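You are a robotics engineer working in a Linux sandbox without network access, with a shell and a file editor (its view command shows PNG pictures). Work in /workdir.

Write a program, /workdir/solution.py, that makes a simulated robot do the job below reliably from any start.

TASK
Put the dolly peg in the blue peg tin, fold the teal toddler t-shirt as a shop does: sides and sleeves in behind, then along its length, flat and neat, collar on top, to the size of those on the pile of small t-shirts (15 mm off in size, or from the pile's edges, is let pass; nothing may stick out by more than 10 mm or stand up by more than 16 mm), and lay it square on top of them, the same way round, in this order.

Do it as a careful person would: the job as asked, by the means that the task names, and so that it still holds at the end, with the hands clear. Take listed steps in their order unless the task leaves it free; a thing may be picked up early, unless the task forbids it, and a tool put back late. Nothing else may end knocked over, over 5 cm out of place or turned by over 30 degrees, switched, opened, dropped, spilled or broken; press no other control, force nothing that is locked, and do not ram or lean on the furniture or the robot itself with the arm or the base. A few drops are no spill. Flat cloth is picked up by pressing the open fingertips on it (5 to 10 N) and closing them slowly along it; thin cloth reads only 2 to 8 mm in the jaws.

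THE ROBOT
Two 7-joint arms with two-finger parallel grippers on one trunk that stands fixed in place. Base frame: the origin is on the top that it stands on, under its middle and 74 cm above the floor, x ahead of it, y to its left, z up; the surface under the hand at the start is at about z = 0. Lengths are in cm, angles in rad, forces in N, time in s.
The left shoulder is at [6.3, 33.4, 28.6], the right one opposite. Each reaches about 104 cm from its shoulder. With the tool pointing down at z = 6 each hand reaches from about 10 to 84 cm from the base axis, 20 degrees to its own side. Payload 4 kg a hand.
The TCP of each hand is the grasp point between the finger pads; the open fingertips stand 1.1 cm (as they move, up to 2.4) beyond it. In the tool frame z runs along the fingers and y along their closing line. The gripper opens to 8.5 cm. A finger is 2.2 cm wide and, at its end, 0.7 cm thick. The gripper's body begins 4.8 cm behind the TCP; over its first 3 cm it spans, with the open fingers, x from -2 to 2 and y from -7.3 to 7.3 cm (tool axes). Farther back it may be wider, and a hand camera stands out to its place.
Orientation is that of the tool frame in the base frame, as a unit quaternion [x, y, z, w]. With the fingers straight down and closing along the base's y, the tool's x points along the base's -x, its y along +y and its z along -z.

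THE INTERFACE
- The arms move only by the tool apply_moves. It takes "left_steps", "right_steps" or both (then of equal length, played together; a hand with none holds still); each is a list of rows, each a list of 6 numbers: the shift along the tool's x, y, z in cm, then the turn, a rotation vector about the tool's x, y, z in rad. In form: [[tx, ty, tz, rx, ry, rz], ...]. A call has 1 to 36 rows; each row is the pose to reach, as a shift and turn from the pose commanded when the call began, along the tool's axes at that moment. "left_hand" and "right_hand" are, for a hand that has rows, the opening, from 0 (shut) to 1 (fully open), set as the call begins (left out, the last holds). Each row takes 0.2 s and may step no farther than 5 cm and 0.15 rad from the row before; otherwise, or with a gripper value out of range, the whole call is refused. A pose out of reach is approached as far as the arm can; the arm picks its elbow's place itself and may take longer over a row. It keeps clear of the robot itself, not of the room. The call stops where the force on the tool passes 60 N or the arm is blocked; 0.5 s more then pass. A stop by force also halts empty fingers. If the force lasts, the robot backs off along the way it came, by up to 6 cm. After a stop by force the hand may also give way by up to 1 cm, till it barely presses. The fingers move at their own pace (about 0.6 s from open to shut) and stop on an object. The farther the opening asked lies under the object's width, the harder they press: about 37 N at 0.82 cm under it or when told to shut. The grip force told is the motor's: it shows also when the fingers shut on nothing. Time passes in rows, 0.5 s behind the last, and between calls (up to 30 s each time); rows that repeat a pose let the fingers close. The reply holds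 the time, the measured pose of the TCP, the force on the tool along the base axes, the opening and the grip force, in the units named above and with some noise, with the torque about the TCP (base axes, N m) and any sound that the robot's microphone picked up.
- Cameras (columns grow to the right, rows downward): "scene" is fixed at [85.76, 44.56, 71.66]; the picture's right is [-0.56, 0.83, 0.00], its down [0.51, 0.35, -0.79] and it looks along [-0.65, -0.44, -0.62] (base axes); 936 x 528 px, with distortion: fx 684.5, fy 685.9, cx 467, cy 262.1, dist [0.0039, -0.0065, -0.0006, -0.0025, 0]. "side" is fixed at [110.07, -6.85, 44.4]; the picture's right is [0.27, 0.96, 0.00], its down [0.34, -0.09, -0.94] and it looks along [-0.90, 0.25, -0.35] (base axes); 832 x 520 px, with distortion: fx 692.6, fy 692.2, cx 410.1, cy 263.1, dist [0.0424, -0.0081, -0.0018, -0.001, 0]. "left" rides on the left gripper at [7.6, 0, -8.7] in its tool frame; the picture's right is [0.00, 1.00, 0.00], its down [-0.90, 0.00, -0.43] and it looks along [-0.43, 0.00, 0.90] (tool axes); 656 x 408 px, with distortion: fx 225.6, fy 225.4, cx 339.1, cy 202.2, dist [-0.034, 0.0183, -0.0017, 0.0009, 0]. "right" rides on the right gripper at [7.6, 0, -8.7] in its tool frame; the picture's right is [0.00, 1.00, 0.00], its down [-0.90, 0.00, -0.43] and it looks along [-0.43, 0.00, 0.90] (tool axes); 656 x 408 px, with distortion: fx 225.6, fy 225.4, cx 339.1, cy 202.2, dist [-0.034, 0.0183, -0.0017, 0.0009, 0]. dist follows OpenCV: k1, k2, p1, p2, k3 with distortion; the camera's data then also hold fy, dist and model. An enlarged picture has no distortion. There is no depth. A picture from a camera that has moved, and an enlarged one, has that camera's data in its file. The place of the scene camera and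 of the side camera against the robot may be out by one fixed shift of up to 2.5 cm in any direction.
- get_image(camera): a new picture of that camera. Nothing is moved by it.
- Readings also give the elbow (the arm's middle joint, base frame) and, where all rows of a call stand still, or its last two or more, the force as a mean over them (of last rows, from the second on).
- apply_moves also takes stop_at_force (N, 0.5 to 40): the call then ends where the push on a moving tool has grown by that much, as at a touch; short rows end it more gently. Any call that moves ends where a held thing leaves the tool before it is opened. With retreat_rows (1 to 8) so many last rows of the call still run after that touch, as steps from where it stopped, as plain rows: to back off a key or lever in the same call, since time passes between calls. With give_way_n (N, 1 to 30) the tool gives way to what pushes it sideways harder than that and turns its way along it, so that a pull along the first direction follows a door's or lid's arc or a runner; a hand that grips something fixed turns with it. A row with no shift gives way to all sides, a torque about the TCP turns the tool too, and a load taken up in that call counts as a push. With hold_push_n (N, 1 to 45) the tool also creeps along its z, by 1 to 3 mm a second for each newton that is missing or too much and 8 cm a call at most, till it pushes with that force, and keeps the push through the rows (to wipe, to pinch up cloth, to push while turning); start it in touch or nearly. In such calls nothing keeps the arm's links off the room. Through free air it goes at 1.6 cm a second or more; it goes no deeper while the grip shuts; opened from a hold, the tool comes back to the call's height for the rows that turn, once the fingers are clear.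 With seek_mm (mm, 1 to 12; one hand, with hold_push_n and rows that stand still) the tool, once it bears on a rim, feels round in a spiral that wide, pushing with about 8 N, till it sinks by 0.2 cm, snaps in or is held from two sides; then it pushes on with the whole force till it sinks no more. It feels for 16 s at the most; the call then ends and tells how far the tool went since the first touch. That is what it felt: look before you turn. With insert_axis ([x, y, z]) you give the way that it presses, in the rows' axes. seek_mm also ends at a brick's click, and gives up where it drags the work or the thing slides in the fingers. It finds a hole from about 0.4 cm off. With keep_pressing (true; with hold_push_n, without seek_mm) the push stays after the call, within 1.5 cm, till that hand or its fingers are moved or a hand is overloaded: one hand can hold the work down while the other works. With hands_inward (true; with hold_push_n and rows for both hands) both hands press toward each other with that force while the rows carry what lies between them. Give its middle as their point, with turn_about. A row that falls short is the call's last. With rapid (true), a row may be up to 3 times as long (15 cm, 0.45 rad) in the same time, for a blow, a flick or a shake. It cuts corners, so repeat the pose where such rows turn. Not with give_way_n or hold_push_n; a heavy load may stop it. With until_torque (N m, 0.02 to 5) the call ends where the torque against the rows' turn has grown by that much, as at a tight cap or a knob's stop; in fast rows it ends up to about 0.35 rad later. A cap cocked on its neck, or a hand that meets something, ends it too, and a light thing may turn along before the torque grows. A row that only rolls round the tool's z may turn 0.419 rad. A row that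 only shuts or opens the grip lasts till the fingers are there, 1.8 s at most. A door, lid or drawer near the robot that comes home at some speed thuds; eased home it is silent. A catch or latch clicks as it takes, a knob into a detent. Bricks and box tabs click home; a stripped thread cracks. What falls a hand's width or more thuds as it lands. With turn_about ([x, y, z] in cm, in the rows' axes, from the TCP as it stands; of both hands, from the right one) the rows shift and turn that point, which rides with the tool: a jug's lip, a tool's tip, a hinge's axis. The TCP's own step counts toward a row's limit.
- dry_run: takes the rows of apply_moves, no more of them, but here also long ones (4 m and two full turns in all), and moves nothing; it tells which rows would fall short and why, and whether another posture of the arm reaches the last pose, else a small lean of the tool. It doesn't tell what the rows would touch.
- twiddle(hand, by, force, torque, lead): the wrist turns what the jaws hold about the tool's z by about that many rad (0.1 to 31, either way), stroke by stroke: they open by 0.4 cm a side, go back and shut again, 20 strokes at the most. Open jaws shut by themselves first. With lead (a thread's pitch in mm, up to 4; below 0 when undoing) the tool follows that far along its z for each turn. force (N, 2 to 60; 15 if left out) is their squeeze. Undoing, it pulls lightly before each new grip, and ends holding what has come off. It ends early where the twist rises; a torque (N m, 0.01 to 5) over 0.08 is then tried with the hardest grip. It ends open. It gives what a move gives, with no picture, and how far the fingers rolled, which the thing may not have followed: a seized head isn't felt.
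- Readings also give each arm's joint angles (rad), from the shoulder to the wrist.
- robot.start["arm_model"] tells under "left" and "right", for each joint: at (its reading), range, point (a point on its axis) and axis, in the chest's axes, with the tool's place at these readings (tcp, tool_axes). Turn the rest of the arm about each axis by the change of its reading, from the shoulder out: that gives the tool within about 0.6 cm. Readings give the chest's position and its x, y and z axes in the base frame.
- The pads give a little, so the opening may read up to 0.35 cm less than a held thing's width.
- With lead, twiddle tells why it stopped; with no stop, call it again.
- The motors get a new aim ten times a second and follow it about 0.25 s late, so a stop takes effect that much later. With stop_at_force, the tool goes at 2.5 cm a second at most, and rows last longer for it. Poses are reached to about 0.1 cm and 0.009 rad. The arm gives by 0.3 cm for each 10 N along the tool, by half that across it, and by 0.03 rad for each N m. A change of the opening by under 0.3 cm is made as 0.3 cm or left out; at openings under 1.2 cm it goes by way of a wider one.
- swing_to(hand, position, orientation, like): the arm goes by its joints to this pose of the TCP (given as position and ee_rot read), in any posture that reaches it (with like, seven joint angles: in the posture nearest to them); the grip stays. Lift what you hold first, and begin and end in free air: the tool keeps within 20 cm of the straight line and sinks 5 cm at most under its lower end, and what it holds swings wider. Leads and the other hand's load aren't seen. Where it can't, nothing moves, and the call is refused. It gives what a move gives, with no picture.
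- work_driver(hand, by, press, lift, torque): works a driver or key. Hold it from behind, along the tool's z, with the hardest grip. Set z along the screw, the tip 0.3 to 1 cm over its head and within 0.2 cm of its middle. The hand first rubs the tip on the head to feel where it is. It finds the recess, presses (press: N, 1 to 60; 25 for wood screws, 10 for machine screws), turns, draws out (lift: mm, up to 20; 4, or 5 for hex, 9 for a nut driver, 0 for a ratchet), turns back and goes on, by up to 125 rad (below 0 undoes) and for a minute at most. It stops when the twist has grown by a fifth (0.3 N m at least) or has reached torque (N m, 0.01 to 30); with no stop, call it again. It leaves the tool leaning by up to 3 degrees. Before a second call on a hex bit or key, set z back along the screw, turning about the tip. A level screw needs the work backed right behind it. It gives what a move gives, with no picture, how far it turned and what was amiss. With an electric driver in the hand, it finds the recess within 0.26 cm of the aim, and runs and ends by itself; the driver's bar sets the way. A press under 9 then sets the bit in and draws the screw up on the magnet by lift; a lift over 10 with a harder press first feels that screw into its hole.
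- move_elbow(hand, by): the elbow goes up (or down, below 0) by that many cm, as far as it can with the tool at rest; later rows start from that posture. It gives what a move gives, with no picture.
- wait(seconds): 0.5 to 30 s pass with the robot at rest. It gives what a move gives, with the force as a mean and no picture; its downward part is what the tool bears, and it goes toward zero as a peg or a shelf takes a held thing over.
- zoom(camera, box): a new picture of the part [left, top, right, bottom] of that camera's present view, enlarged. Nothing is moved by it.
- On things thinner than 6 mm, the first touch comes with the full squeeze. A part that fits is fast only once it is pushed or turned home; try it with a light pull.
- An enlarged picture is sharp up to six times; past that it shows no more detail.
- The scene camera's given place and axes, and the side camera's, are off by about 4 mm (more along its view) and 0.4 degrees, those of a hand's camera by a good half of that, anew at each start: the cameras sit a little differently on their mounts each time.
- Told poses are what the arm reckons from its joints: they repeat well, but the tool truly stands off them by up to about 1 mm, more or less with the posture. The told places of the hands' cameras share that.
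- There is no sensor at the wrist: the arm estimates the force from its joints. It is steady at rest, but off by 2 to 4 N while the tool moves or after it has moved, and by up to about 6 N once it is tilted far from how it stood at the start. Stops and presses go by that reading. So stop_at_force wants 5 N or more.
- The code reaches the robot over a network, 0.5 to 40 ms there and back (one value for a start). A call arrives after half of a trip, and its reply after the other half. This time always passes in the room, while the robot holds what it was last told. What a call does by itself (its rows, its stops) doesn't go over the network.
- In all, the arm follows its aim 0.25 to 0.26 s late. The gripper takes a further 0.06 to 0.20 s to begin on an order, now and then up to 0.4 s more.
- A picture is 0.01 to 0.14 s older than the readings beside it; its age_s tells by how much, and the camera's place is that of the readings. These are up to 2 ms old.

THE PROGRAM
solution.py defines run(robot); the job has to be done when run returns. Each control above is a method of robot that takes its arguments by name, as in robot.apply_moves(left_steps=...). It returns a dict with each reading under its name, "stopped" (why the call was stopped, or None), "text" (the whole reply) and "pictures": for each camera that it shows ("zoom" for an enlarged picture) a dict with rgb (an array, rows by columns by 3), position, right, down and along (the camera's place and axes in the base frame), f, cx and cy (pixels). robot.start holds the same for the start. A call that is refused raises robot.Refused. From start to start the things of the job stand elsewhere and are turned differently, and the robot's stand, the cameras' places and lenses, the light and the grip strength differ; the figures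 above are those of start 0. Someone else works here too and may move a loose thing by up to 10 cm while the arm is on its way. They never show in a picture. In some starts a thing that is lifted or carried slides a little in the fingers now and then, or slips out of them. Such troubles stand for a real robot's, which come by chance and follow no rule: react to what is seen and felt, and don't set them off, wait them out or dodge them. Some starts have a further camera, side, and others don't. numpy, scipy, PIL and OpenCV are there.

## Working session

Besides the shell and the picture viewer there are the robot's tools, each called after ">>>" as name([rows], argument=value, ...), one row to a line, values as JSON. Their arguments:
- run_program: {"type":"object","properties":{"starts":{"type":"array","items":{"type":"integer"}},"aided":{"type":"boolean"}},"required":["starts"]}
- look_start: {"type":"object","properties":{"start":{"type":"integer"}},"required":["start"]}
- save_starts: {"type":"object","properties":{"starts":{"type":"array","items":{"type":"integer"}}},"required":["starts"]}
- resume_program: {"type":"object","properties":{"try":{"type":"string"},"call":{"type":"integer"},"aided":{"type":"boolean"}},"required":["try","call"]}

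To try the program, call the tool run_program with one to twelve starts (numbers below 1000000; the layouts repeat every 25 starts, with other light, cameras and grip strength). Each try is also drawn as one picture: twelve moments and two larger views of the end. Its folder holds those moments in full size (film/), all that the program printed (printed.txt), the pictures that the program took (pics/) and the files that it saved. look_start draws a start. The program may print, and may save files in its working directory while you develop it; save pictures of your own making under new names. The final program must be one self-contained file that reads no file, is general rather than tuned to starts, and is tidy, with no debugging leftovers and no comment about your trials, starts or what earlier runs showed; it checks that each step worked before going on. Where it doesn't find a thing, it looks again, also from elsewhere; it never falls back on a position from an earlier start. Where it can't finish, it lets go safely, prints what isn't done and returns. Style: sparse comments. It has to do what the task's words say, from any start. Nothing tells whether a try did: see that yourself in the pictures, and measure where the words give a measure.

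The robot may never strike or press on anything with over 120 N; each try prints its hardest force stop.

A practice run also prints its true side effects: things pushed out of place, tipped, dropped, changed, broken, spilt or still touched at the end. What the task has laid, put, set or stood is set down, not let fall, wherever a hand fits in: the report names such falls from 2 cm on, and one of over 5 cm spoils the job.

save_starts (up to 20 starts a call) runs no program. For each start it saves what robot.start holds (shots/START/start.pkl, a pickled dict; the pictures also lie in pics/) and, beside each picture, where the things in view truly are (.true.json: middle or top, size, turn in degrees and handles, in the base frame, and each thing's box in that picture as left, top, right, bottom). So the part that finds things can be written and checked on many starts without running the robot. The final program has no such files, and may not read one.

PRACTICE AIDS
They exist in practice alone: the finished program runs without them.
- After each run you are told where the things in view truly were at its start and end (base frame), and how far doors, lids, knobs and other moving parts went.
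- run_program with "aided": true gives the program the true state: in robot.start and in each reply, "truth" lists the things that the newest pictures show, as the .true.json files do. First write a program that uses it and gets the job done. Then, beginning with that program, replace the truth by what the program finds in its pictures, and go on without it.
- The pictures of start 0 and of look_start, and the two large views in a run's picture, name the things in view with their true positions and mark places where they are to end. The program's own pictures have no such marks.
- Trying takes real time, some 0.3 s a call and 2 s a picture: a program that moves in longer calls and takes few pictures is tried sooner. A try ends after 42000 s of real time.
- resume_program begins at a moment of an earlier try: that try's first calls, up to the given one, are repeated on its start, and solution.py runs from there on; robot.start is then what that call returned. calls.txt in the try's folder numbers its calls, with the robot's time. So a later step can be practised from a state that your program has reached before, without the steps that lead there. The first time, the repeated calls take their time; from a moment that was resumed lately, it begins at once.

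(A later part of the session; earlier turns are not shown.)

View /workdir/v/m6.jpg

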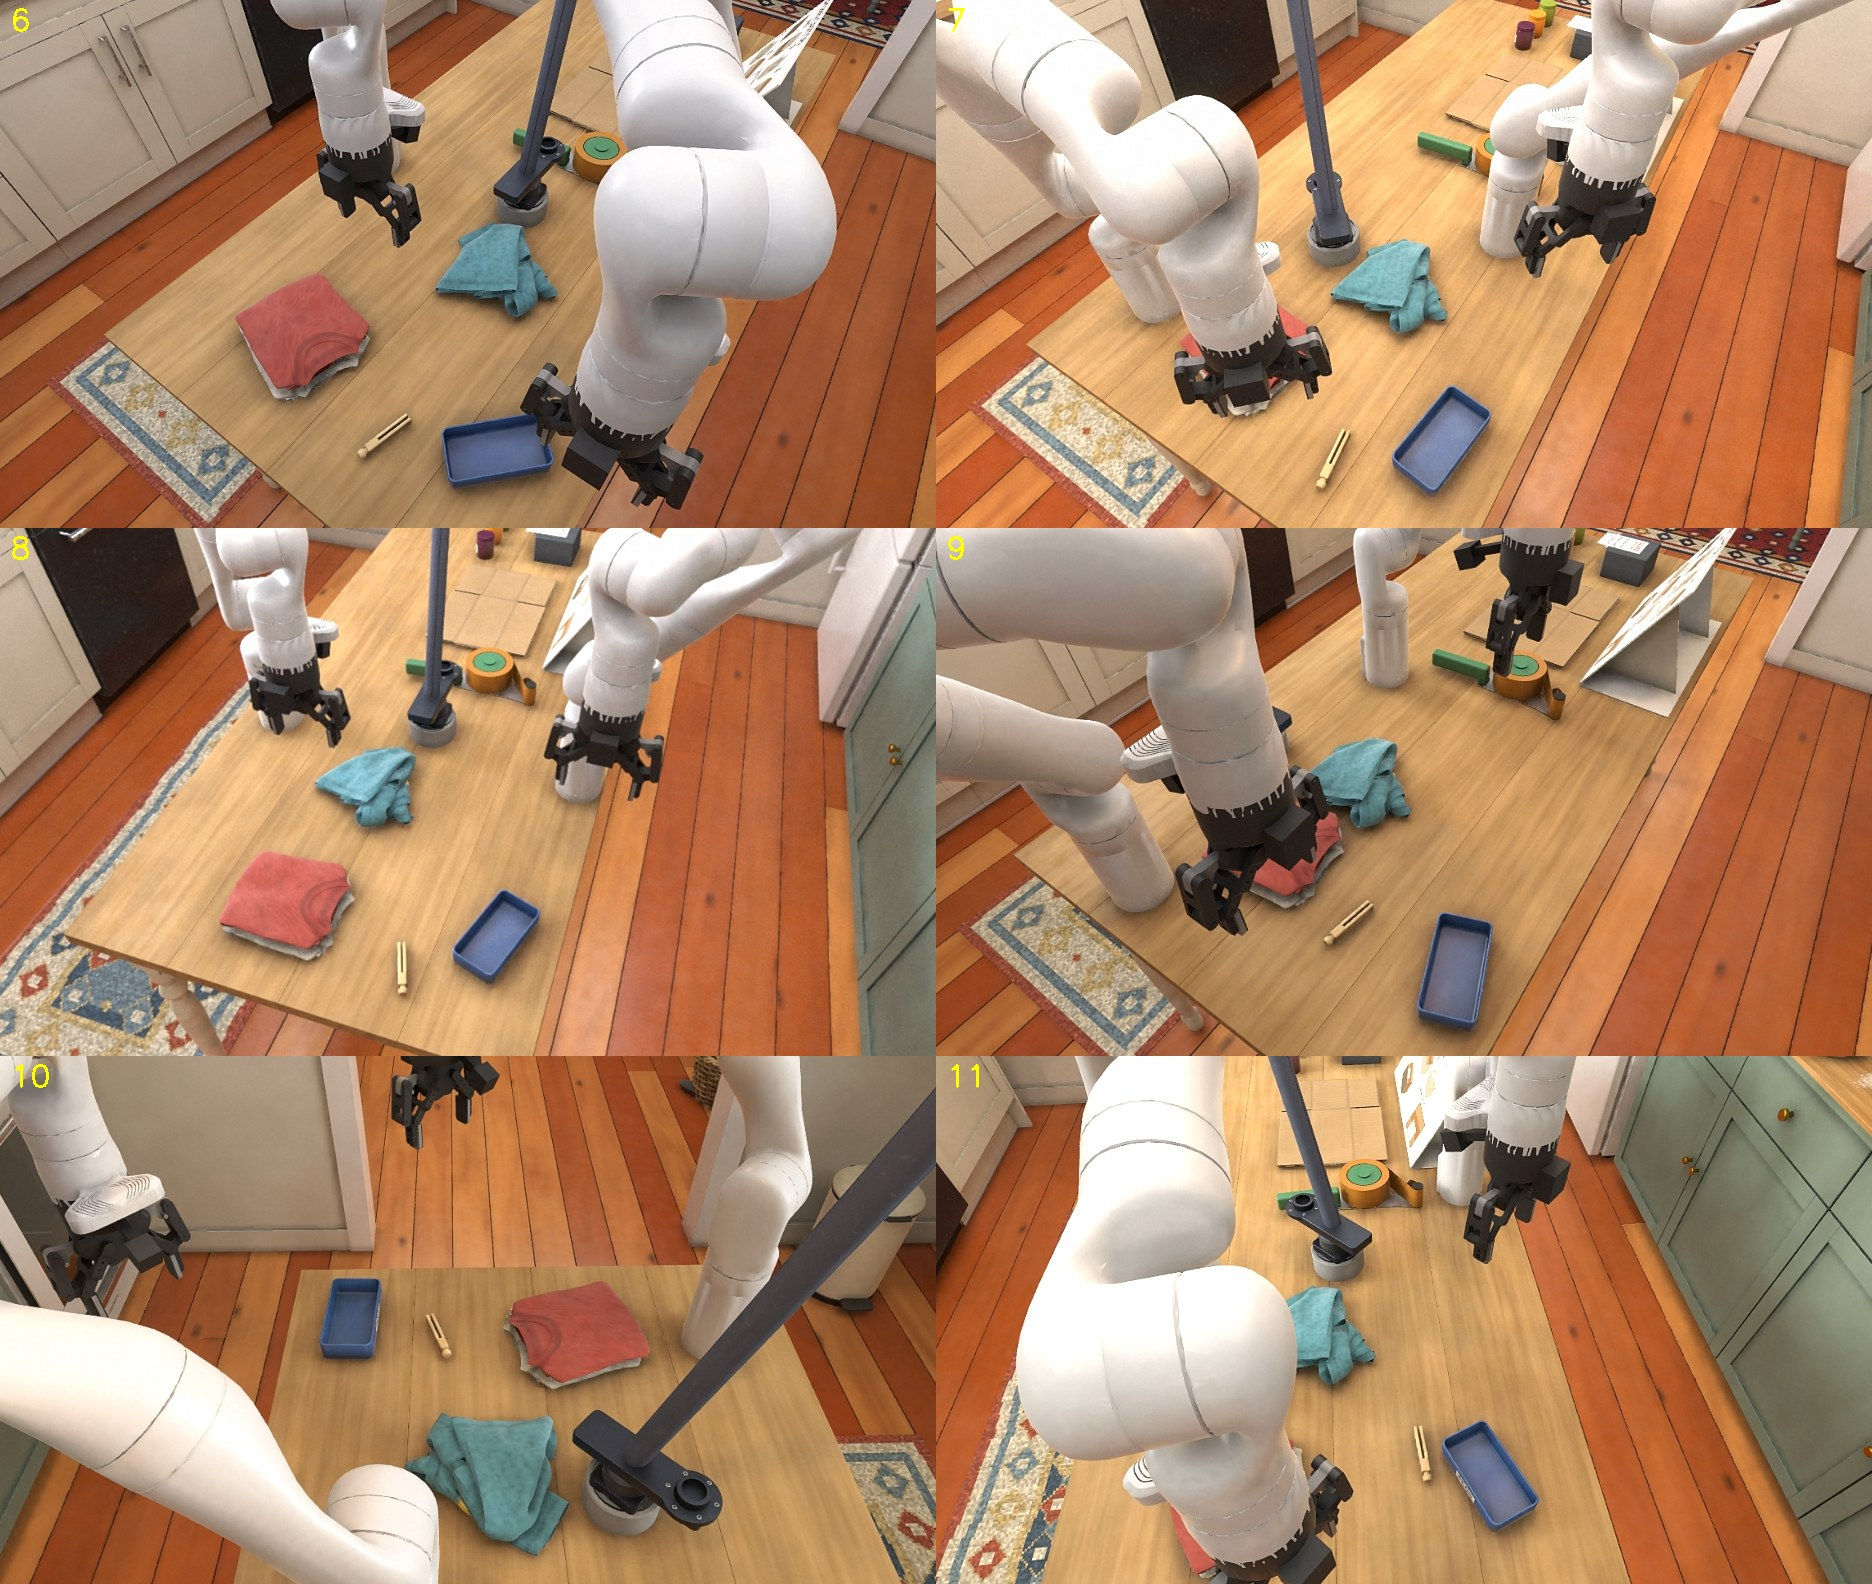

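View /workdir/v/m12.jpg

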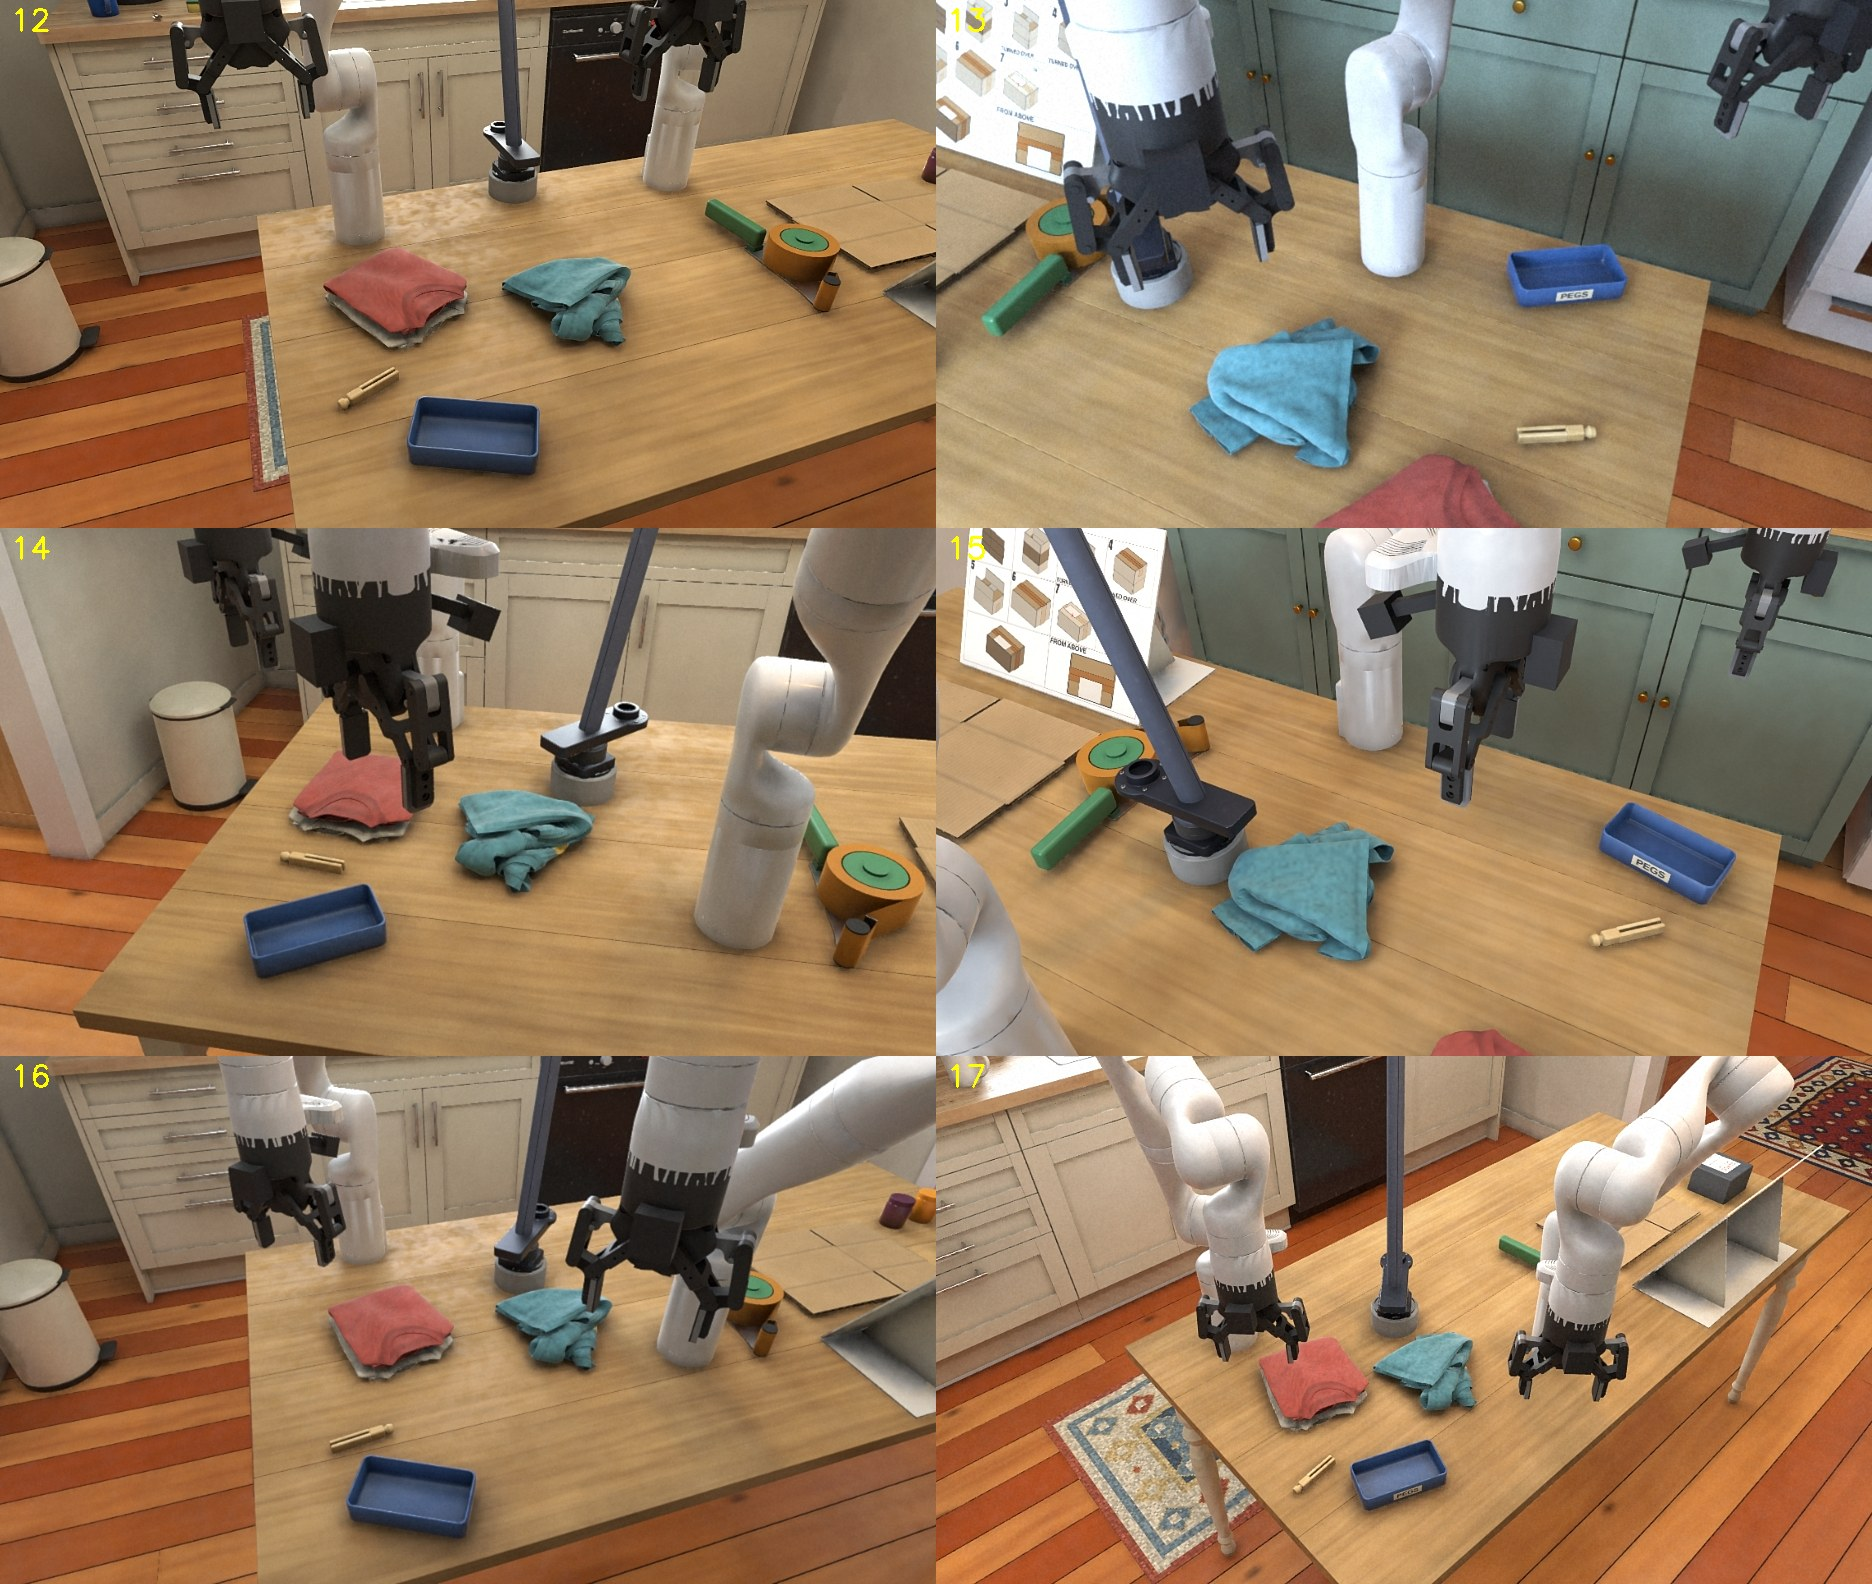

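View /workdir/v/m18.jpg

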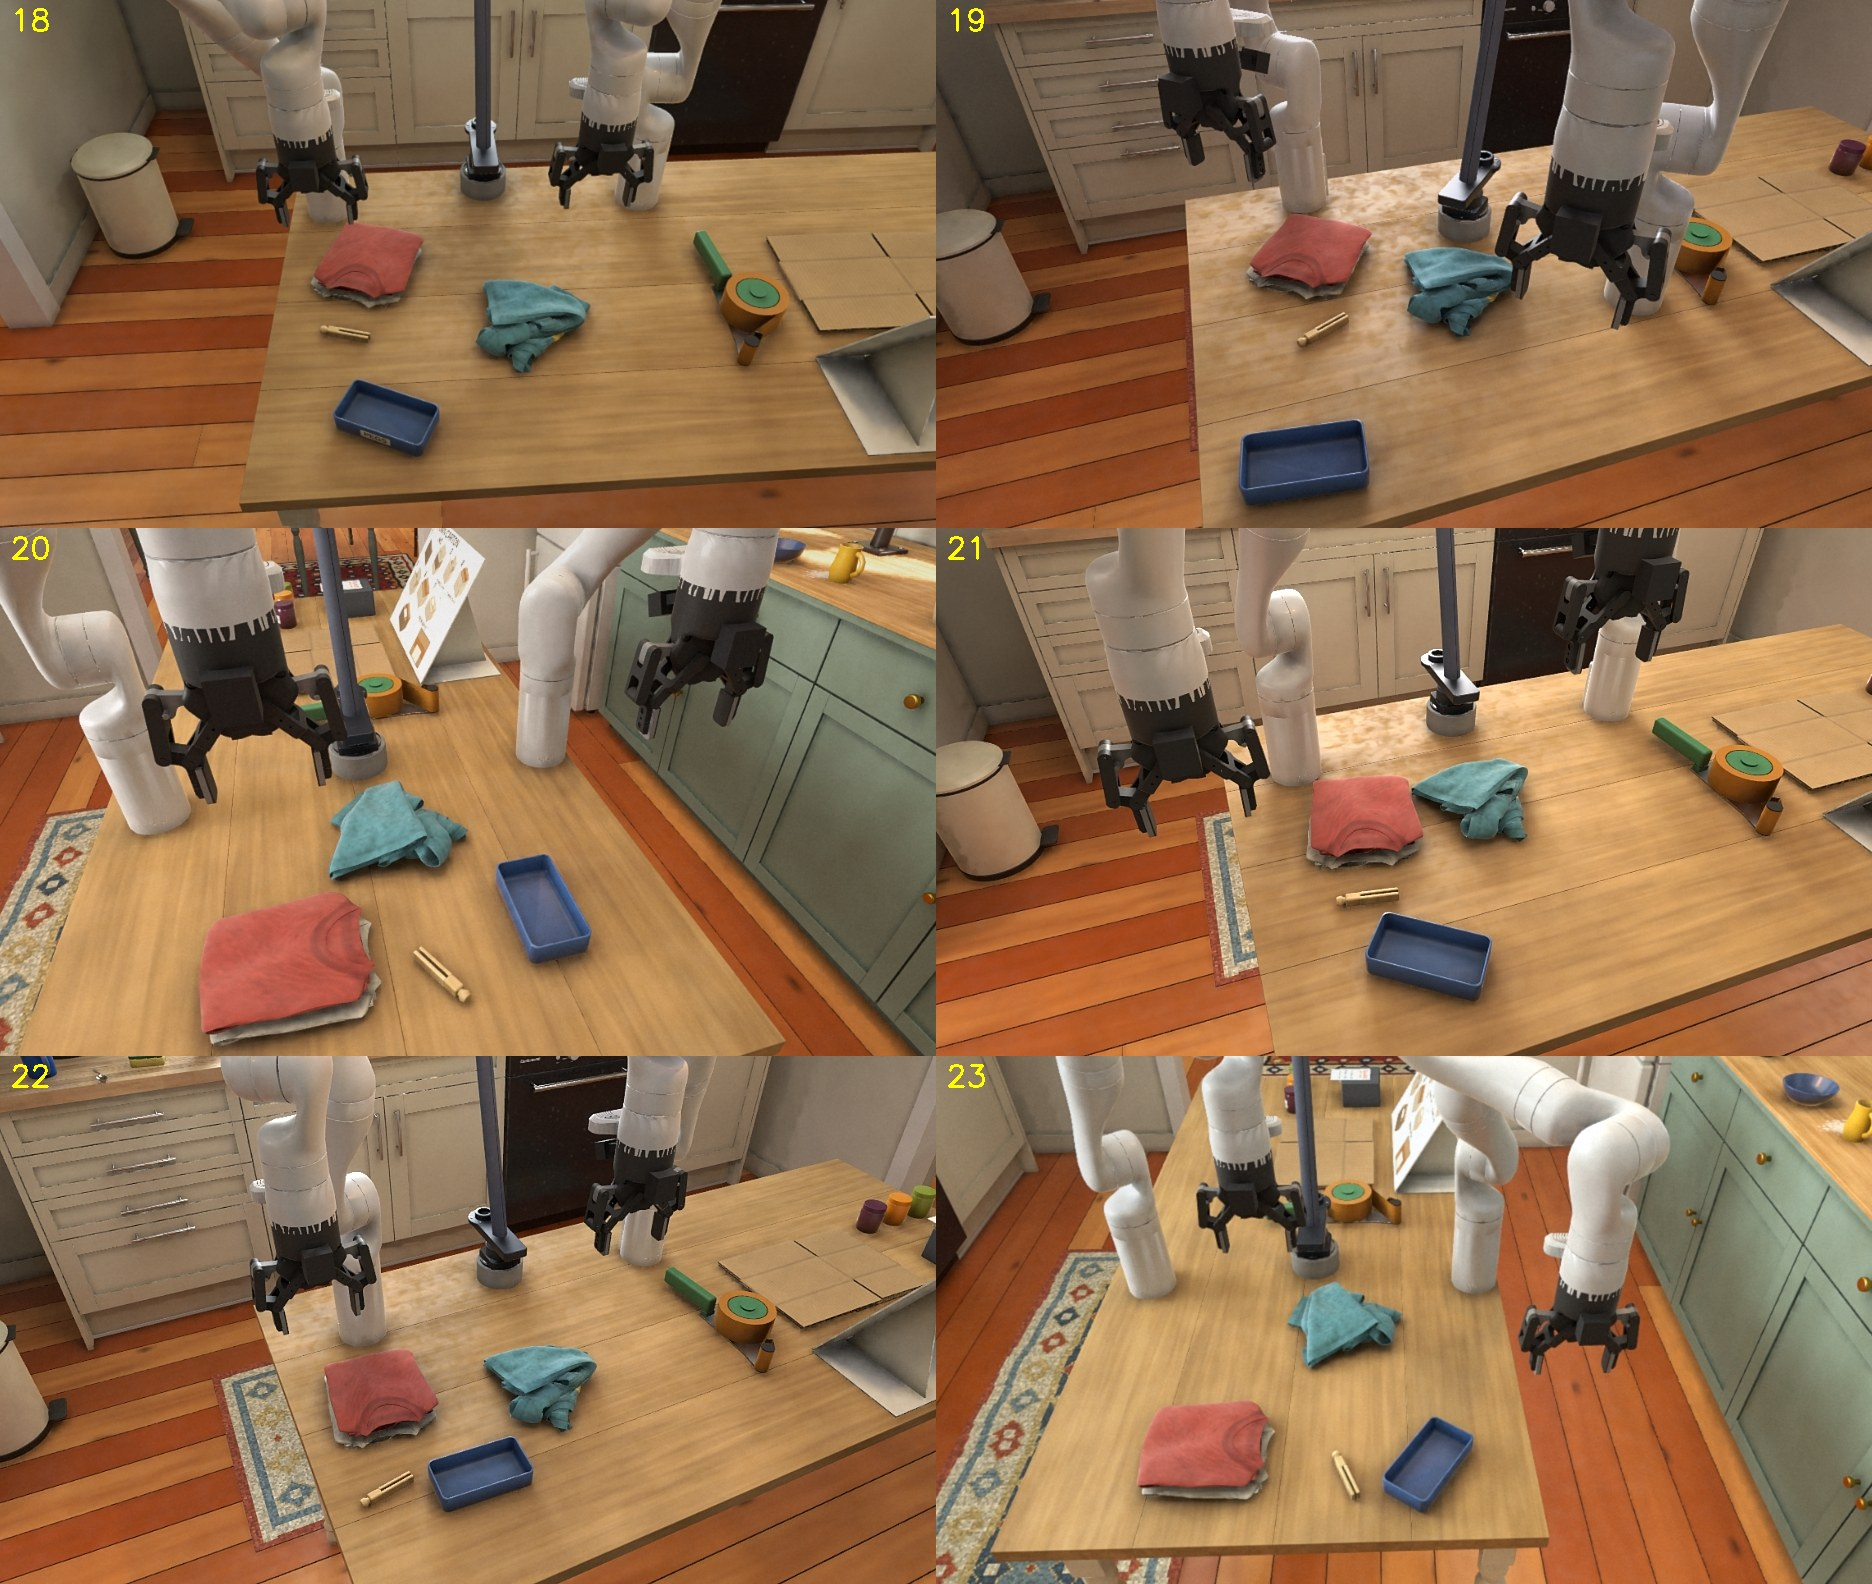

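```bash
cd /workdir; python3 -c "
import json,pickle
for s in range(25):
    T={}
    for c in ('scene','side','left','right'):
        try:
            for t in json.load(open(f'shots/{s}/pics/000_{c}.true.json'))['things']: T[t['name']]=t
        except Exception as e: pass
    d=pickle.load(open(f'shots/{s}/start.pkl','rb'))
    print(s,list(d['pictures']),d['pictures']['scene']['position'],d['left_position'],d['right_position'],d['chest position'], d['arm_model']['left']['point'][0])
    for n,t in T.items():
        if n=='peg tin': continue
        print('   ',n,t.get('centre'),t.get('size',''),t.get('yaw',''),t.get('foot_top_z',''),t.get('lies_open',''),t.get('top_z',''))
"
```

```text
0 ['scene', 'right', 'left', 'side'] [85.76 44.56 71.66] [44.81, 38.09, 26.89] [44.65, -11.05, 32.75] [0.01, -0.0, 28.58] [6.0, 33.0, -12.83]
    dolly peg [49.2, -2.4, 0.8] [9.0, 1.4, 1.5] -30.0 [0.0, 1.5]  
    teal toddler t-shirt [10.7, 15.0, 2.3]    0.24 6.0
    folded red t-shirt [27.5, -19.0, 3.0] [18.0, 19.9, 2.0] -65.0 [2.0, 4.1]  
    folded cream t-shirt [28.1, -19.6, 1.0] [18.0, 19.9, 2.0] -68.0 [-0.2, 2.2]  
    blue peg tin [42.7, 11.6, 1.8] [15.0, 8.0, 3.5] 165.0 [0.0, 3.5]  
1 ['scene', 'right', 'left', 'side'] [ -2.74 -33.91  76.88] [46.61, 27.9, 34.33] [37.54, -2.3, 32.72] [0.0, 0.0, 28.58] [6.0, 33.0, -12.83]
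    dolly peg [50.2, 8.6, 0.8] [9.0, 1.4, 1.5] 22.0 [0.0, 1.5]  
    teal toddler t-shirt [22.0, -3.6, 2.3]    0.24 6.0
    folded red t-shirt [48.3, -9.9, 3.0] [18.0, 19.9, 2.0] -21.0 [2.0, 4.1]  
    blue peg tin [46.1, 21.7, 1.8] [15.0, 8.0, 3.5] 7.0 [0.0, 3.5]  
    folded cream t-shirt [49.2, -9.9, 1.0] [18.0, 19.9, 2.0] -24.0 [-0.2, 2.2]  
2 ['scene', 'right', 'left', 'side'] [102.29 -28.69  62.2 ] [45.16, 8.93, 26.8] [47.62, -26.16, 31.0] [-0.01, 0.01, 28.59] [6.0, 33.0, -12.83]
    dolly peg [44.8, -16.9, 0.8] [9.0, 1.4, 1.5] -115.0 [0.0, 1.5]  
    teal toddler t-shirt [37.8, -0.4, 2.3]    0.24 6.0
    blue peg tin [59.0, -24.9, 1.8] [15.0, 8.0, 3.5] -72.0 [0.0, 3.5]  
    folded red t-shirt [21.6, -17.6, 3.0] [18.0, 19.9, 2.0] -91.0 [2.0, 4.1]  
    folded cream t-shirt [22.2, -18.3, 1.0] [18.0, 19.9, 2.0] -93.0 [-0.2, 2.2]  
    green tape gun [37.9, 44.2, 2.9] [30.7, 12.5, 5.8] 5.0 [0.0, 5.8]  
3 ['scene', 'right', 'left', 'side'] [-6.75 41.08 86.21] [41.84, 34.77, 35.49] [44.56, -11.27, 32.18] [0.02, 0.0, 28.59] [6.0, 33.0, -12.83]
    dolly peg [49.0, -4.2, 0.8] [9.0, 1.4, 1.5] -53.0 [0.0, 1.5]  
    teal toddler t-shirt [18.5, 3.2, 2.3]    0.24 6.0
    folded red t-shirt [30.3, -14.7, 3.0] [18.0, 19.9, 2.0] -68.0 [2.0, 4.1]  
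    folded cream t-shirt [30.9, -15.4, 1.0] [18.0, 19.9, 2.0] -70.0 [-0.2, 2.2]  
    blue peg tin [48.9, 13.3, 1.8] [15.0, 8.0, 3.5] -58.0 [0.0, 3.5]  
4 ['scene', 'right', 'left', 'side'] [76.29  3.3  83.86] [37.32, 26.86, 36.14] [45.62, -5.65, 27.89] [-0.01, -0.0, 28.59] [6.0, 33.0, -12.83]
    dolly peg [41.3, 8.3, 0.8] [9.0, 1.4, 1.5] -19.0 [0.0, 1.5]  
    teal toddler t-shirt [20.9, 2.7, 2.3]    0.24 6.0
    folded red t-shirt [42.5, -12.1, 3.0] [18.0, 19.9, 2.0] 12.0 [2.0, 4.1]  
    folded cream t-shirt [42.7, -11.4, 1.0] [18.0, 19.9, 2.0] 10.0 [-0.2, 2.2]  
    blue peg tin [51.6, 25.3, 1.8] [15.0, 8.0, 3.5] -21.0 [0.0, 3.5]  
5 ['scene', 'right', 'left', 'side'] [-15.31 -40.54  79.43] [41.99, 18.66, 31.97] [43.64, -14.38, 28.19] [0.01, -0.02, 28.6] [6.0, 33.0, -12.83]
    dolly peg [35.5, -10.1, 0.8] [9.0, 1.4, 1.5] -48.0 [0.0, 1.5]  
    teal toddler t-shirt [15.4, 9.6, 2.3]    0.24 6.0
    blue peg tin [45.9, -4.5, 1.8] [15.0, 8.0, 3.5] -40.0 [0.0, 3.5]  
    folded red t-shirt [16.7, -12.8, 3.0] [18.0, 19.9, 2.0] -59.0 [2.0, 4.1]  
    folded cream t-shirt [17.4, -13.2, 1.0] [18.0, 19.9, 2.0] -62.0 [-0.2, 2.2]  
6 ['scene', 'right', 'left', 'side'] [72.18 37.2  83.16] [50.87, 36.77, 31.96] [37.59, -1.87, 27.81] [0.01, 0.0, 28.58] [6.0, 33.0, -12.83]
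    dolly peg [52.2, 8.7, 0.8] [9.0, 1.4, 1.5] -14.0 [0.0, 1.5]  
    teal toddler t-shirt [16.1, 5.3, 2.3]    0.24 6.0
    folded red t-shirt [46.3, -13.5, 3.0] [18.0, 19.9, 2.0] -15.0 [2.0, 4.1]  
    folded cream t-shirt [47.2, -13.4, 1.0] [18.0, 19.9, 2.0] -18.0 [-0.2, 2.2]  
    blue peg tin [44.7, 23.6, 1.8] [15.0, 8.0, 3.5] -44.0 [0.0, 3.5]  
7 ['scene', 'right', 'left', 'side'] [76.02 -2.32 81.27] [38.55, 25.03, 32.69] [44.48, -11.74, 26.6] [-0.01, 0.0, 28.59] [6.0, 33.0, -12.83]
    dolly peg [42.3, -6.6, 0.8] [9.0, 1.4, 1.5] -35.0 [0.0, 1.5]  
    teal toddler t-shirt [12.9, 9.8, 2.3]    0.24 6.0
    blue peg tin [43.5, 9.6, 1.8] [15.0, 8.0, 3.5] -52.0 [0.0, 3.5]  
    folded red t-shirt [20.6, -16.9, 3.0] [18.0, 19.9, 2.0] -54.0 [2.0, 4.1]  
    folded cream t-shirt [21.4, -17.2, 1.0] [18.0, 19.9, 2.0] -57.0 [-0.2, 2.2]  
8 ['scene', 'right', 'left', 'side'] [105.43  40.08 104.68] [38.7, 38.24, 35.7] [37.13, -6.18, 30.61] [0.01, -0.01, 28.57] [6.0, 33.0, -12.83]
    dolly peg [54.8, 14.5, 0.8] [9.0, 1.4, 1.5] 22.0 [0.0, 1.5]  
    teal toddler t-shirt [19.3, -4.7, 2.3]    0.24 6.0
    folded red t-shirt [49.2, -8.3, 3.0] [18.0, 19.9, 2.0] 4.0 [2.0, 4.1]  
    folded cream t-shirt [49.8, -7.6, 1.0] [18.0, 19.9, 2.0] 1.0 [-0.2, 2.2]  
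    blue peg tin [45.0, 27.4, 1.8] [15.0, 8.0, 3.5] -18.0 [0.0, 3.5]  
9 ['scene', 'right', 'left', 'side'] [ 67.99 -52.45  79.14] [45.28, 8.15, 35.66] [42.12, -34.42, 33.26] [-0.0, 0.01, 28.56] [6.0, 33.0, -12.83]
    dolly peg [37.0, -20.4, 0.8] [9.0, 1.4, 1.5] -100.0 [0.0, 1.5]  
    teal toddler t-shirt [21.4, 3.5, 2.3]    0.24 6.0
    blue peg tin [54.0, -18.1, 1.8] [15.0, 8.0, 3.5] 110.0 [0.0, 3.5]  
    folded red t-shirt [18.7, -15.8, 3.0] [18.0, 19.9, 2.0] -79.0 [2.0, 4.1]  
    folded cream t-shirt [19.4, -16.0, 1.0] [18.0, 19.9, 2.0] -82.0 [-0.2, 2.2]  
10 ['scene', 'right', 'left', 'side'] [-19.39  47.59  83.04] [49.64, 31.5, 26.99] [44.36, -12.0, 31.22] [0.0, -0.0, 28.59] [6.0, 33.0, -12.83]
    dolly peg [37.4, -3.6, 0.8] [9.0, 1.4, 1.5] 154.0 [0.0, 1.5]  
    teal toddler t-shirt [14.1, 9.4, 2.3]    0.24 6.0
    blue peg tin [49.4, 3.7, 1.8] [15.0, 8.0, 3.5] -47.0 [0.0, 3.5]  
    folded red t-shirt [21.5, -18.0, 3.0] [18.0, 19.9, 2.0] -29.0 [2.0, 4.1]  
    folded cream t-shirt [22.0, -17.6, 1.0] [18.0, 19.9, 2.0] -31.0 [-0.2, 2.2]  
11 ['scene', 'right', 'left', 'side'] [ 61.38 -54.3   84.89] [37.2, -5.69, 35.14] [44.43, -49.32, 33.25] [0.0, -0.0, 28.58] [6.0, 33.0, -12.83]
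    dolly peg [38.3, -21.7, 0.8] [9.0, 1.4, 1.5] -42.0 [0.0, 1.5]  
    teal toddler t-shirt [9.9, -16.0, 2.3]    0.24 6.0
    folded red t-shirt [22.6, -43.9, 3.0] [18.0, 19.9, 2.0] -22.0 [2.0, 4.1]  
    blue peg tin [48.2, -18.5, 1.8] [15.0, 8.0, 3.5] -22.0 [0.0, 3.5]  
    folded cream t-shirt [23.0, -43.4, 1.0] [18.0, 19.9, 2.0] -25.0 [-0.2, 2.2]  
12 ['scene', 'right', 'left', 'side'] [106.39 -45.94  59.54] [45.95, 0.33, 36.31] [39.28, -46.67, 36.32] [0.01, -0.0, 28.6] [6.0, 33.0, -12.83]
    dolly peg [47.3, -39.7, 0.8] [9.0, 1.4, 1.5] -67.0 [0.0, 1.5]  
    teal toddler t-shirt [38.8, -4.7, 2.3]    0.24 6.0
    folded red t-shirt [29.1, -31.1, 3.0] [18.0, 19.9, 2.0] -59.0 [2.0, 4.1]  
    folded cream t-shirt [29.8, -31.5, 1.0] [18.0, 19.9, 2.0] -61.0 [-0.2, 2.2]  
    blue peg tin [59.9, -29.5, 1.8] [15.0, 8.0, 3.5] -115.0 [0.0, 3.5]  
13 ['scene', 'right', 'left', 'side'] [81.17  6.22 70.08] [38.37, 57.59, 36.29] [37.08, 6.28, 33.83] [0.02, -0.02, 28.57] [6.0, 33.0, -12.83]
    dolly peg [41.9, 39.6, 0.8] [9.0, 1.4, 1.5] 73.0 [0.0, 1.5]  
    teal toddler t-shirt [25.1, 13.1, 2.3]    0.24 6.0
    folded red t-shirt [50.1, 20.2, 3.0] [18.0, 19.9, 2.0] 13.0 [2.0, 4.1]  
    folded cream t-shirt [50.8, 20.3, 1.0] [18.0, 19.9, 2.0] 10.0 [-0.2, 2.2]  
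    blue peg tin [20.2, 53.4, 1.8] [15.0, 8.0, 3.5] 77.0 [0.0, 3.5]  
14 ['scene', 'right', 'left', 'side'] [67.97 66.27 59.24] [47.89, 25.79, 32.16] [45.09, -9.15, 30.18] [-0.01, 0.01, 28.58] [6.0, 33.0, -12.83]
    dolly peg [42.7, -6.4, 0.8] [9.0, 1.4, 1.5] -51.0 [0.0, 1.5]  
    teal toddler t-shirt [16.7, 5.7, 2.3]    0.24 6.0
    folded red t-shirt [29.3, -15.7, 3.0] [18.0, 19.9, 2.0] -50.0 [2.0, 4.1]  
    folded cream t-shirt [30.1, -15.9, 1.0] [18.0, 19.9, 2.0] -52.0 [-0.2, 2.2]  
    blue peg tin [48.3, 6.8, 1.8] [15.0, 8.0, 3.5] -13.0 [0.0, 3.5]  
15 ['scene', 'right', 'left', 'side'] [ 52.47 -46.85  68.72] [53.81, 37.12, 25.65] [37.39, -4.49, 33.69] [0.02, -0.0, 28.57] [6.0, 33.0, -12.83]
    dolly peg [51.4, 11.8, 0.8] [9.0, 1.4, 1.5] -138.0 [0.0, 1.5]  
    teal toddler t-shirt [15.0, 0.8, 2.3]    0.24 6.0
    blue peg tin [52.6, 25.9, 1.8] [15.0, 8.0, 3.5] -14.0 [0.0, 3.5]  
    folded red t-shirt [46.5, -17.4, 3.0] [18.0, 19.9, 2.0] -1.0 [2.0, 4.1]  
    folded cream t-shirt [47.2, -16.8, 1.0] [18.0, 19.9, 2.0] -4.0 [-0.2, 2.2]  
16 ['scene', 'right', 'left', 'side'] [89.79 35.04 66.61] [45.51, 29.68, 33.34] [44.32, -12.42, 27.74] [-0.0, 0.0, 28.6] [6.0, 33.0, -12.83]
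    dolly peg [47.5, -3.5, 0.8] [9.0, 1.4, 1.5] 141.0 [0.0, 1.5]  
    teal toddler t-shirt [10.7, 12.6, 2.3]    0.24 6.0
    folded red t-shirt [25.8, -12.7, 3.0] [18.0, 19.9, 2.0] -30.0 [2.0, 4.1]  
    folded cream t-shirt [26.4, -12.3, 1.0] [18.0, 19.9, 2.0] -32.0 [-0.2, 2.2]  
    blue peg tin [53.0, 8.3, 1.8] [15.0, 8.0, 3.5] -73.0 [0.0, 3.5]  
17 ['scene', 'right', 'left', 'side'] [113.48   7.43 101.39] [48.32, 24.84, 31.74] [42.87, -16.64, 31.48] [-0.0, 0.0, 28.57] [6.0, 33.0, -12.83]
    dolly peg [40.7, -11.6, 0.8] [9.0, 1.4, 1.5] -38.0 [0.0, 1.5]  
    teal toddler t-shirt [15.0, 8.9, 2.3]    0.24 6.0
    blue peg tin [40.7, 2.8, 1.8] [15.0, 8.0, 3.5] 115.0 [0.0, 3.5]  
    folded red t-shirt [19.4, -14.5, 3.0] [18.0, 19.9, 2.0] -59.0 [2.0, 4.1]  
    folded cream t-shirt [20.1, -15.0, 1.0] [18.0, 19.9, 2.0] -61.0 [-0.2, 2.2]  
18 ['scene', 'right', 'left', 'side'] [126.43 -13.45  93.81] [44.11, 12.97, 30.03] [46.78, -27.66, 30.99] [0.01, 0.01, 28.59] [6.0, 33.0, -12.83]
    dolly peg [42.1, -27.7, 0.8] [9.0, 1.4, 1.5] -107.0 [0.0, 1.5]  
    teal toddler t-shirt [41.7, 5.1, 2.3]    0.24 6.0
    blue peg tin [60.9, -19.9, 1.8] [15.0, 8.0, 3.5] 65.0 [0.0, 3.5]  
    folded red t-shirt [25.2, -23.6, 3.0] [18.0, 19.9, 2.0] -109.0 [2.0, 4.1]  
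    folded cream t-shirt [25.3, -24.5, 1.0] [18.0, 19.9, 2.0] -111.0 [-0.2, 2.2]  
    green tape gun [37.9, 44.2, 2.9] [30.7, 12.5, 5.8] 5.0 [0.0, 5.8]  
19 ['scene', 'right', 'left', 'side'] [93.66 34.59 66.61] [46.19, 28.6, 28.28] [43.6, -14.75, 30.84] [-0.0, 0.01, 28.57] [6.0, 33.0, -12.83]
    dolly peg [37.0, -7.7, 0.8] [9.0, 1.4, 1.5] -21.0 [0.0, 1.5]  
    teal toddler t-shirt [18.0, 6.9, 2.3]    0.24 6.0
    folded red t-shirt [22.4, -19.3, 3.0] [18.0, 19.9, 2.0] -80.0 [2.0, 4.1]  
    folded cream t-shirt [22.5, -20.1, 1.0] [18.0, 19.9, 2.0] -83.0 [-0.2, 2.2]  
    blue peg tin [58.1, 3.8, 1.8] [15.0, 8.0, 3.5] -53.0 [0.0, 3.5]  
20 ['scene', 'right', 'left', 'side'] [88.44 -3.13 58.84] [43.43, 32.83, 28.14] [44.86, -10.13, 30.01] [-0.0, -0.0, 28.57] [6.0, 33.0, -12.83]
    dolly peg [48.1, 3.8, 0.8] [9.0, 1.4, 1.5] 28.0 [0.0, 1.5]  
    teal toddler t-shirt [21.3, 2.5, 2.3]    0.24 6.0
    folded red t-shirt [41.7, -13.4, 3.0] [18.0, 19.9, 2.0] 2.0 [2.0, 4.1]  
    folded cream t-shirt [42.3, -12.7, 1.0] [18.0, 19.9, 2.0] 0.0 [-0.2, 2.2]  
    blue peg tin [42.1, 18.6, 1.8] [15.0, 8.0, 3.5] 180.0 [0.0, 3.5]  
21 ['scene', 'right', 'left', 'side'] [ 97.45 -43.26  68.33] [45.99, -1.03, 36.38] [48.13, -47.97, 27.96] [-0.01, 0.01, 28.58] [6.0, 33.0, -12.83]
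    dolly peg [40.4, -29.4, 0.8] [9.0, 1.4, 1.5] -100.0 [0.0, 1.5]  
    teal toddler t-shirt [25.6, -4.5, 2.3]    0.24 6.0
    blue peg tin [53.4, -24.9, 1.8] [15.0, 8.0, 3.5] -126.0 [0.0, 3.5]  
    folded red t-shirt [24.7, -25.3, 3.0] [18.0, 19.9, 2.0] -101.0 [2.0, 4.1]  
    folded cream t-shirt [24.9, -26.1, 1.0] [18.0, 19.9, 2.0] -104.0 [-0.2, 2.2]  
22 ['scene', 'right', 'left', 'side'] [113.67 -57.73  88.94] [45.85, -3.33, 36.29] [41.68, -46.87, 34.2] [0.0, -0.0, 28.56] [6.0, 33.0, -12.83]
    dolly peg [45.1, -41.7, 0.8] [9.0, 1.4, 1.5] -78.0 [0.0, 1.5]  
    teal toddler t-shirt [34.9, -8.0, 2.3]    0.24 6.0
    folded red t-shirt [25.8, -36.1, 3.0] [18.0, 19.9, 2.0] -94.0 [2.0, 4.1]  
    folded cream t-shirt [26.3, -36.8, 1.0] [18.0, 19.9, 2.0] -96.0 [-0.2, 2.2]  
    blue peg tin [48.9, -27.7, 1.8] [15.0, 8.0, 3.5] -93.0 [0.0, 3.5]  
23 ['scene', 'right', 'left', 'side'] [122.01  16.9   93.04] [55.84, 39.29, 25.39] [37.5, -3.29, 32.51] [0.01, 0.02, 28.57] [6.0, 33.0, -12.83]
    dolly peg [54.6, 8.1, 0.8] [9.0, 1.4, 1.5] -157.0 [0.0, 1.5]  
    teal toddler t-shirt [20.0, 6.4, 2.3]    0.24 6.0
    blue peg tin [53.7, 21.1, 1.8] [15.0, 8.0, 3.5] -35.0 [0.0, 3.5]  
    folded red t-shirt [49.5, -14.0, 3.0] [18.0, 19.9, 2.0] 2.0 [2.0, 4.1]  
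    folded cream t-shirt [50.2, -13.3, 1.0] [18.0, 19.9, 2.0] 0.0 [-0.2, 2.2]  
24 ['scene', 'right', 'left', 'side'] [ 95.11 -27.86  77.8 ] [45.95, -0.18, 36.33] [52.58, -46.56, 30.02] [-0.01, -0.02, 28.59] [6.0, 33.0, -12.83]
    dolly peg [46.0, -41.2, 0.8] [9.0, 1.4, 1.5] -105.0 [0.0, 1.5]  
    teal toddler t-shirt [38.6, -4.1, 2.3]    0.24 6.0
    blue peg tin [57.6, -29.2, 1.8] [15.0, 8.0, 3.5] -126.0 [0.0, 3.5]  
    folded red t-shirt [28.3, -29.4, 3.0] [18.0, 19.9, 2.0] -61.0 [2.0, 4.1]  
    folded cream t-shirt [29.0, -29.6, 1.0] [18.0, 19.9, 2.0] -64.0 [-0.2, 2.2]  
```

```bash
cd /workdir; cat > dev/geo.py <<'E'
import numpy as np,cv2,pickle,json
def project(pic,P):
    P=np.asarray(P,float); d=P-np.asarray(pic['position'])
    z=d@np.asarray(pic['along']); z=np.where(z<1e-3,np.nan,z)
    x=d@np.asarray(pic['right'])/z; y=d@np.asarray(pic['down'])/z
    k=pic.get('dist')
    if k is not None:
        r2=x*x+y*y; g=1+k[0]*r2+k[1]*r2*r2+k[4]*r2**3
        x,y=x*g+2*k[2]*x*y+k[3]*(r2+2*x*x), y*g+k[2]*(r2+2*y*y)+2*k[3]*x*y
    return np.stack([pic['cx']+pic['f']*x,pic['cy']+pic.get('fy',pic['f'])*y],-1)
def top(pic,box=(-30,90,-70,70),s=4,z=0):
    xs=np.arange(box[1],box[0],-1/s); ys=np.arange(box[3],box[2],-1/s)
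    X,Y=np.meshgrid(xs,ys,indexing='ij')
    uv=np.nan_to_num(project(pic,np.stack([X,Y,X*0+z],-1)),nan=-9).astype(np.float32)
    return cv2.remap(pic['rgb'],uv[...,0],uv[...,1],cv2.INTER_LINEAR)
def truth(s):
    T={}
    for c in ('scene','side','left','right'):
        try:
            for t in json.load(open(f'/workdir/shots/{s}/pics/000_{c}.true.json'))['things']: T[t['name']]=t
        except Exception as e: pass
    return T
E
cat > dev/m2.py <<'E'
from geo import *
ims=[]
for s in range(25):
    d=pickle.load(open(f'/workdir/shots/{s}/start.pkl','rb'))
    a=top(d['pictures']['scene'],s=2.7); b=top(d['pictures']['side'],s=2.7)
    im=np.where(a.sum(-1,keepdims=True)>0,a,b)[:,:,::-1].copy()
    f=lambda x,y:(int((70-y)*2.7),int((90-x)*2.7))
    for p in ((0,0),(6,33),(6,-33)): cv2.circle(im,f(*p),12,(0,0,255),2)
    t=truth(s)['teal toddler t-shirt']
    c=np.array(t['centre'][:2]);n=np.array(t['neck'][:2])-c
    ang=np.degrees(np.arctan2(n[1],n[0]))
    R=np.array([[n[0],n[1]],[-n[1],n[0]]])/np.linalg.norm(n)
    print(s,round(ang),round(np.linalg.norm(n),1),np.round((np.array(t['own_corners'])[:,:2]-c)@R.T,1).tolist())
    cv2.putText(im,str(s),(10,30),0,1,(0,255,255),2)
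    ims.append(im)
cv2.imwrite('/workdir/v/top.jpg',np.vstack([np.hstack(ims[i:i+5]) for i in range(0,25,5)]),[1,90])
E
cd dev; python3 m2.py
```

```text
0 35 11.3 [[-7.8, -4.7], [0.6, -8.1], [8.0, -6.7], [-6.4, 8.5]]
1 62 11.3 [[-7.9, -4.5], [0.5, -8.1], [8.0, -6.7], [-6.3, 8.7]]
2 -32 11.3 [[-7.9, -4.5], [0.5, -8.0], [7.9, -6.8], [-6.4, 8.6]]
3 25 11.3 [[-7.9, -4.6], [0.5, -8.0], [7.9, -6.7], [-6.4, 8.7]]
4 68 11.3 [[-7.9, -4.5], [0.5, -8.0], [7.9, -6.8], [-6.4, 8.7]]
5 50 11.3 [[-7.7, -4.5], [0.7, -8.1], [8.0, -6.8], [-6.4, 8.6]]
6 92 11.2 [[-8.0, -4.5], [0.5, -8.0], [7.9, -6.7], [-6.4, 8.6]]
7 32 11.2 [[-7.9, -4.5], [0.6, -8.0], [8.0, -6.7], [-6.4, 8.6]]
8 50 11.3 [[-7.8, -4.5], [0.6, -8.1], [8.0, -6.8], [-6.3, 8.7]]
9 -12 11.2 [[-7.8, -4.5], [0.6, -8.1], [7.9, -6.7], [-6.3, 8.7]]
10 33 11.3 [[-7.9, -4.5], [0.6, -8.0], [8.0, -6.7], [-6.4, 8.6]]
11 11 11.2 [[-7.9, -4.6], [0.6, -8.1], [8.0, -6.7], [-6.4, 8.6]]
12 -1 11.3 [[-7.9, -4.6], [0.6, -8.0], [8.0, -6.7], [-6.4, 8.6]]
13 137 11.2 [[-7.8, -4.6], [0.6, -8.1], [8.0, -6.8], [-6.3, 8.6]]
14 44 11.2 [[-7.9, -4.6], [0.5, -8.1], [7.9, -6.8], [-6.4, 8.7]]
15 97 11.3 [[-7.9, -4.6], [0.6, -8.1], [8.0, -6.8], [-6.4, 8.6]]
16 39 11.3 [[-7.8, -4.5], [0.6, -8.0], [7.9, -6.8], [-6.3, 8.7]]
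17 35 11.3 [[-7.9, -4.5], [0.6, -8.1], [8.0, -6.7], [-6.3, 8.6]]
18 -20 11.3 [[-7.8, -4.5], [0.6, -8.1], [8.0, -6.8], [-6.3, 8.7]]
19 20 11.3 [[-7.9, -4.5], [0.6, -8.1], [8.0, -6.8], [-6.3, 8.7]]
20 69 11.3 [[-7.8, -4.5], [0.6, -8.0], [8.0, -6.7], [-6.3, 8.6]]
21 6 11.3 [[-7.9, -4.6], [0.6, -8.1], [8.0, -6.8], [-6.4, 8.6]]
22 -18 11.2 [[-7.9, -4.6], [0.6, -8.1], [7.9, -6.7], [-6.4, 8.6]]
23 97 11.3 [[-7.9, -4.6], [0.6, -8.1], [8.0, -6.8], [-6.4, 8.6]]
24 -32 11.2 [[-7.9, -4.5], [0.5, -8.0], [7.9, -6.7], [-6.4, 8.8]]
```

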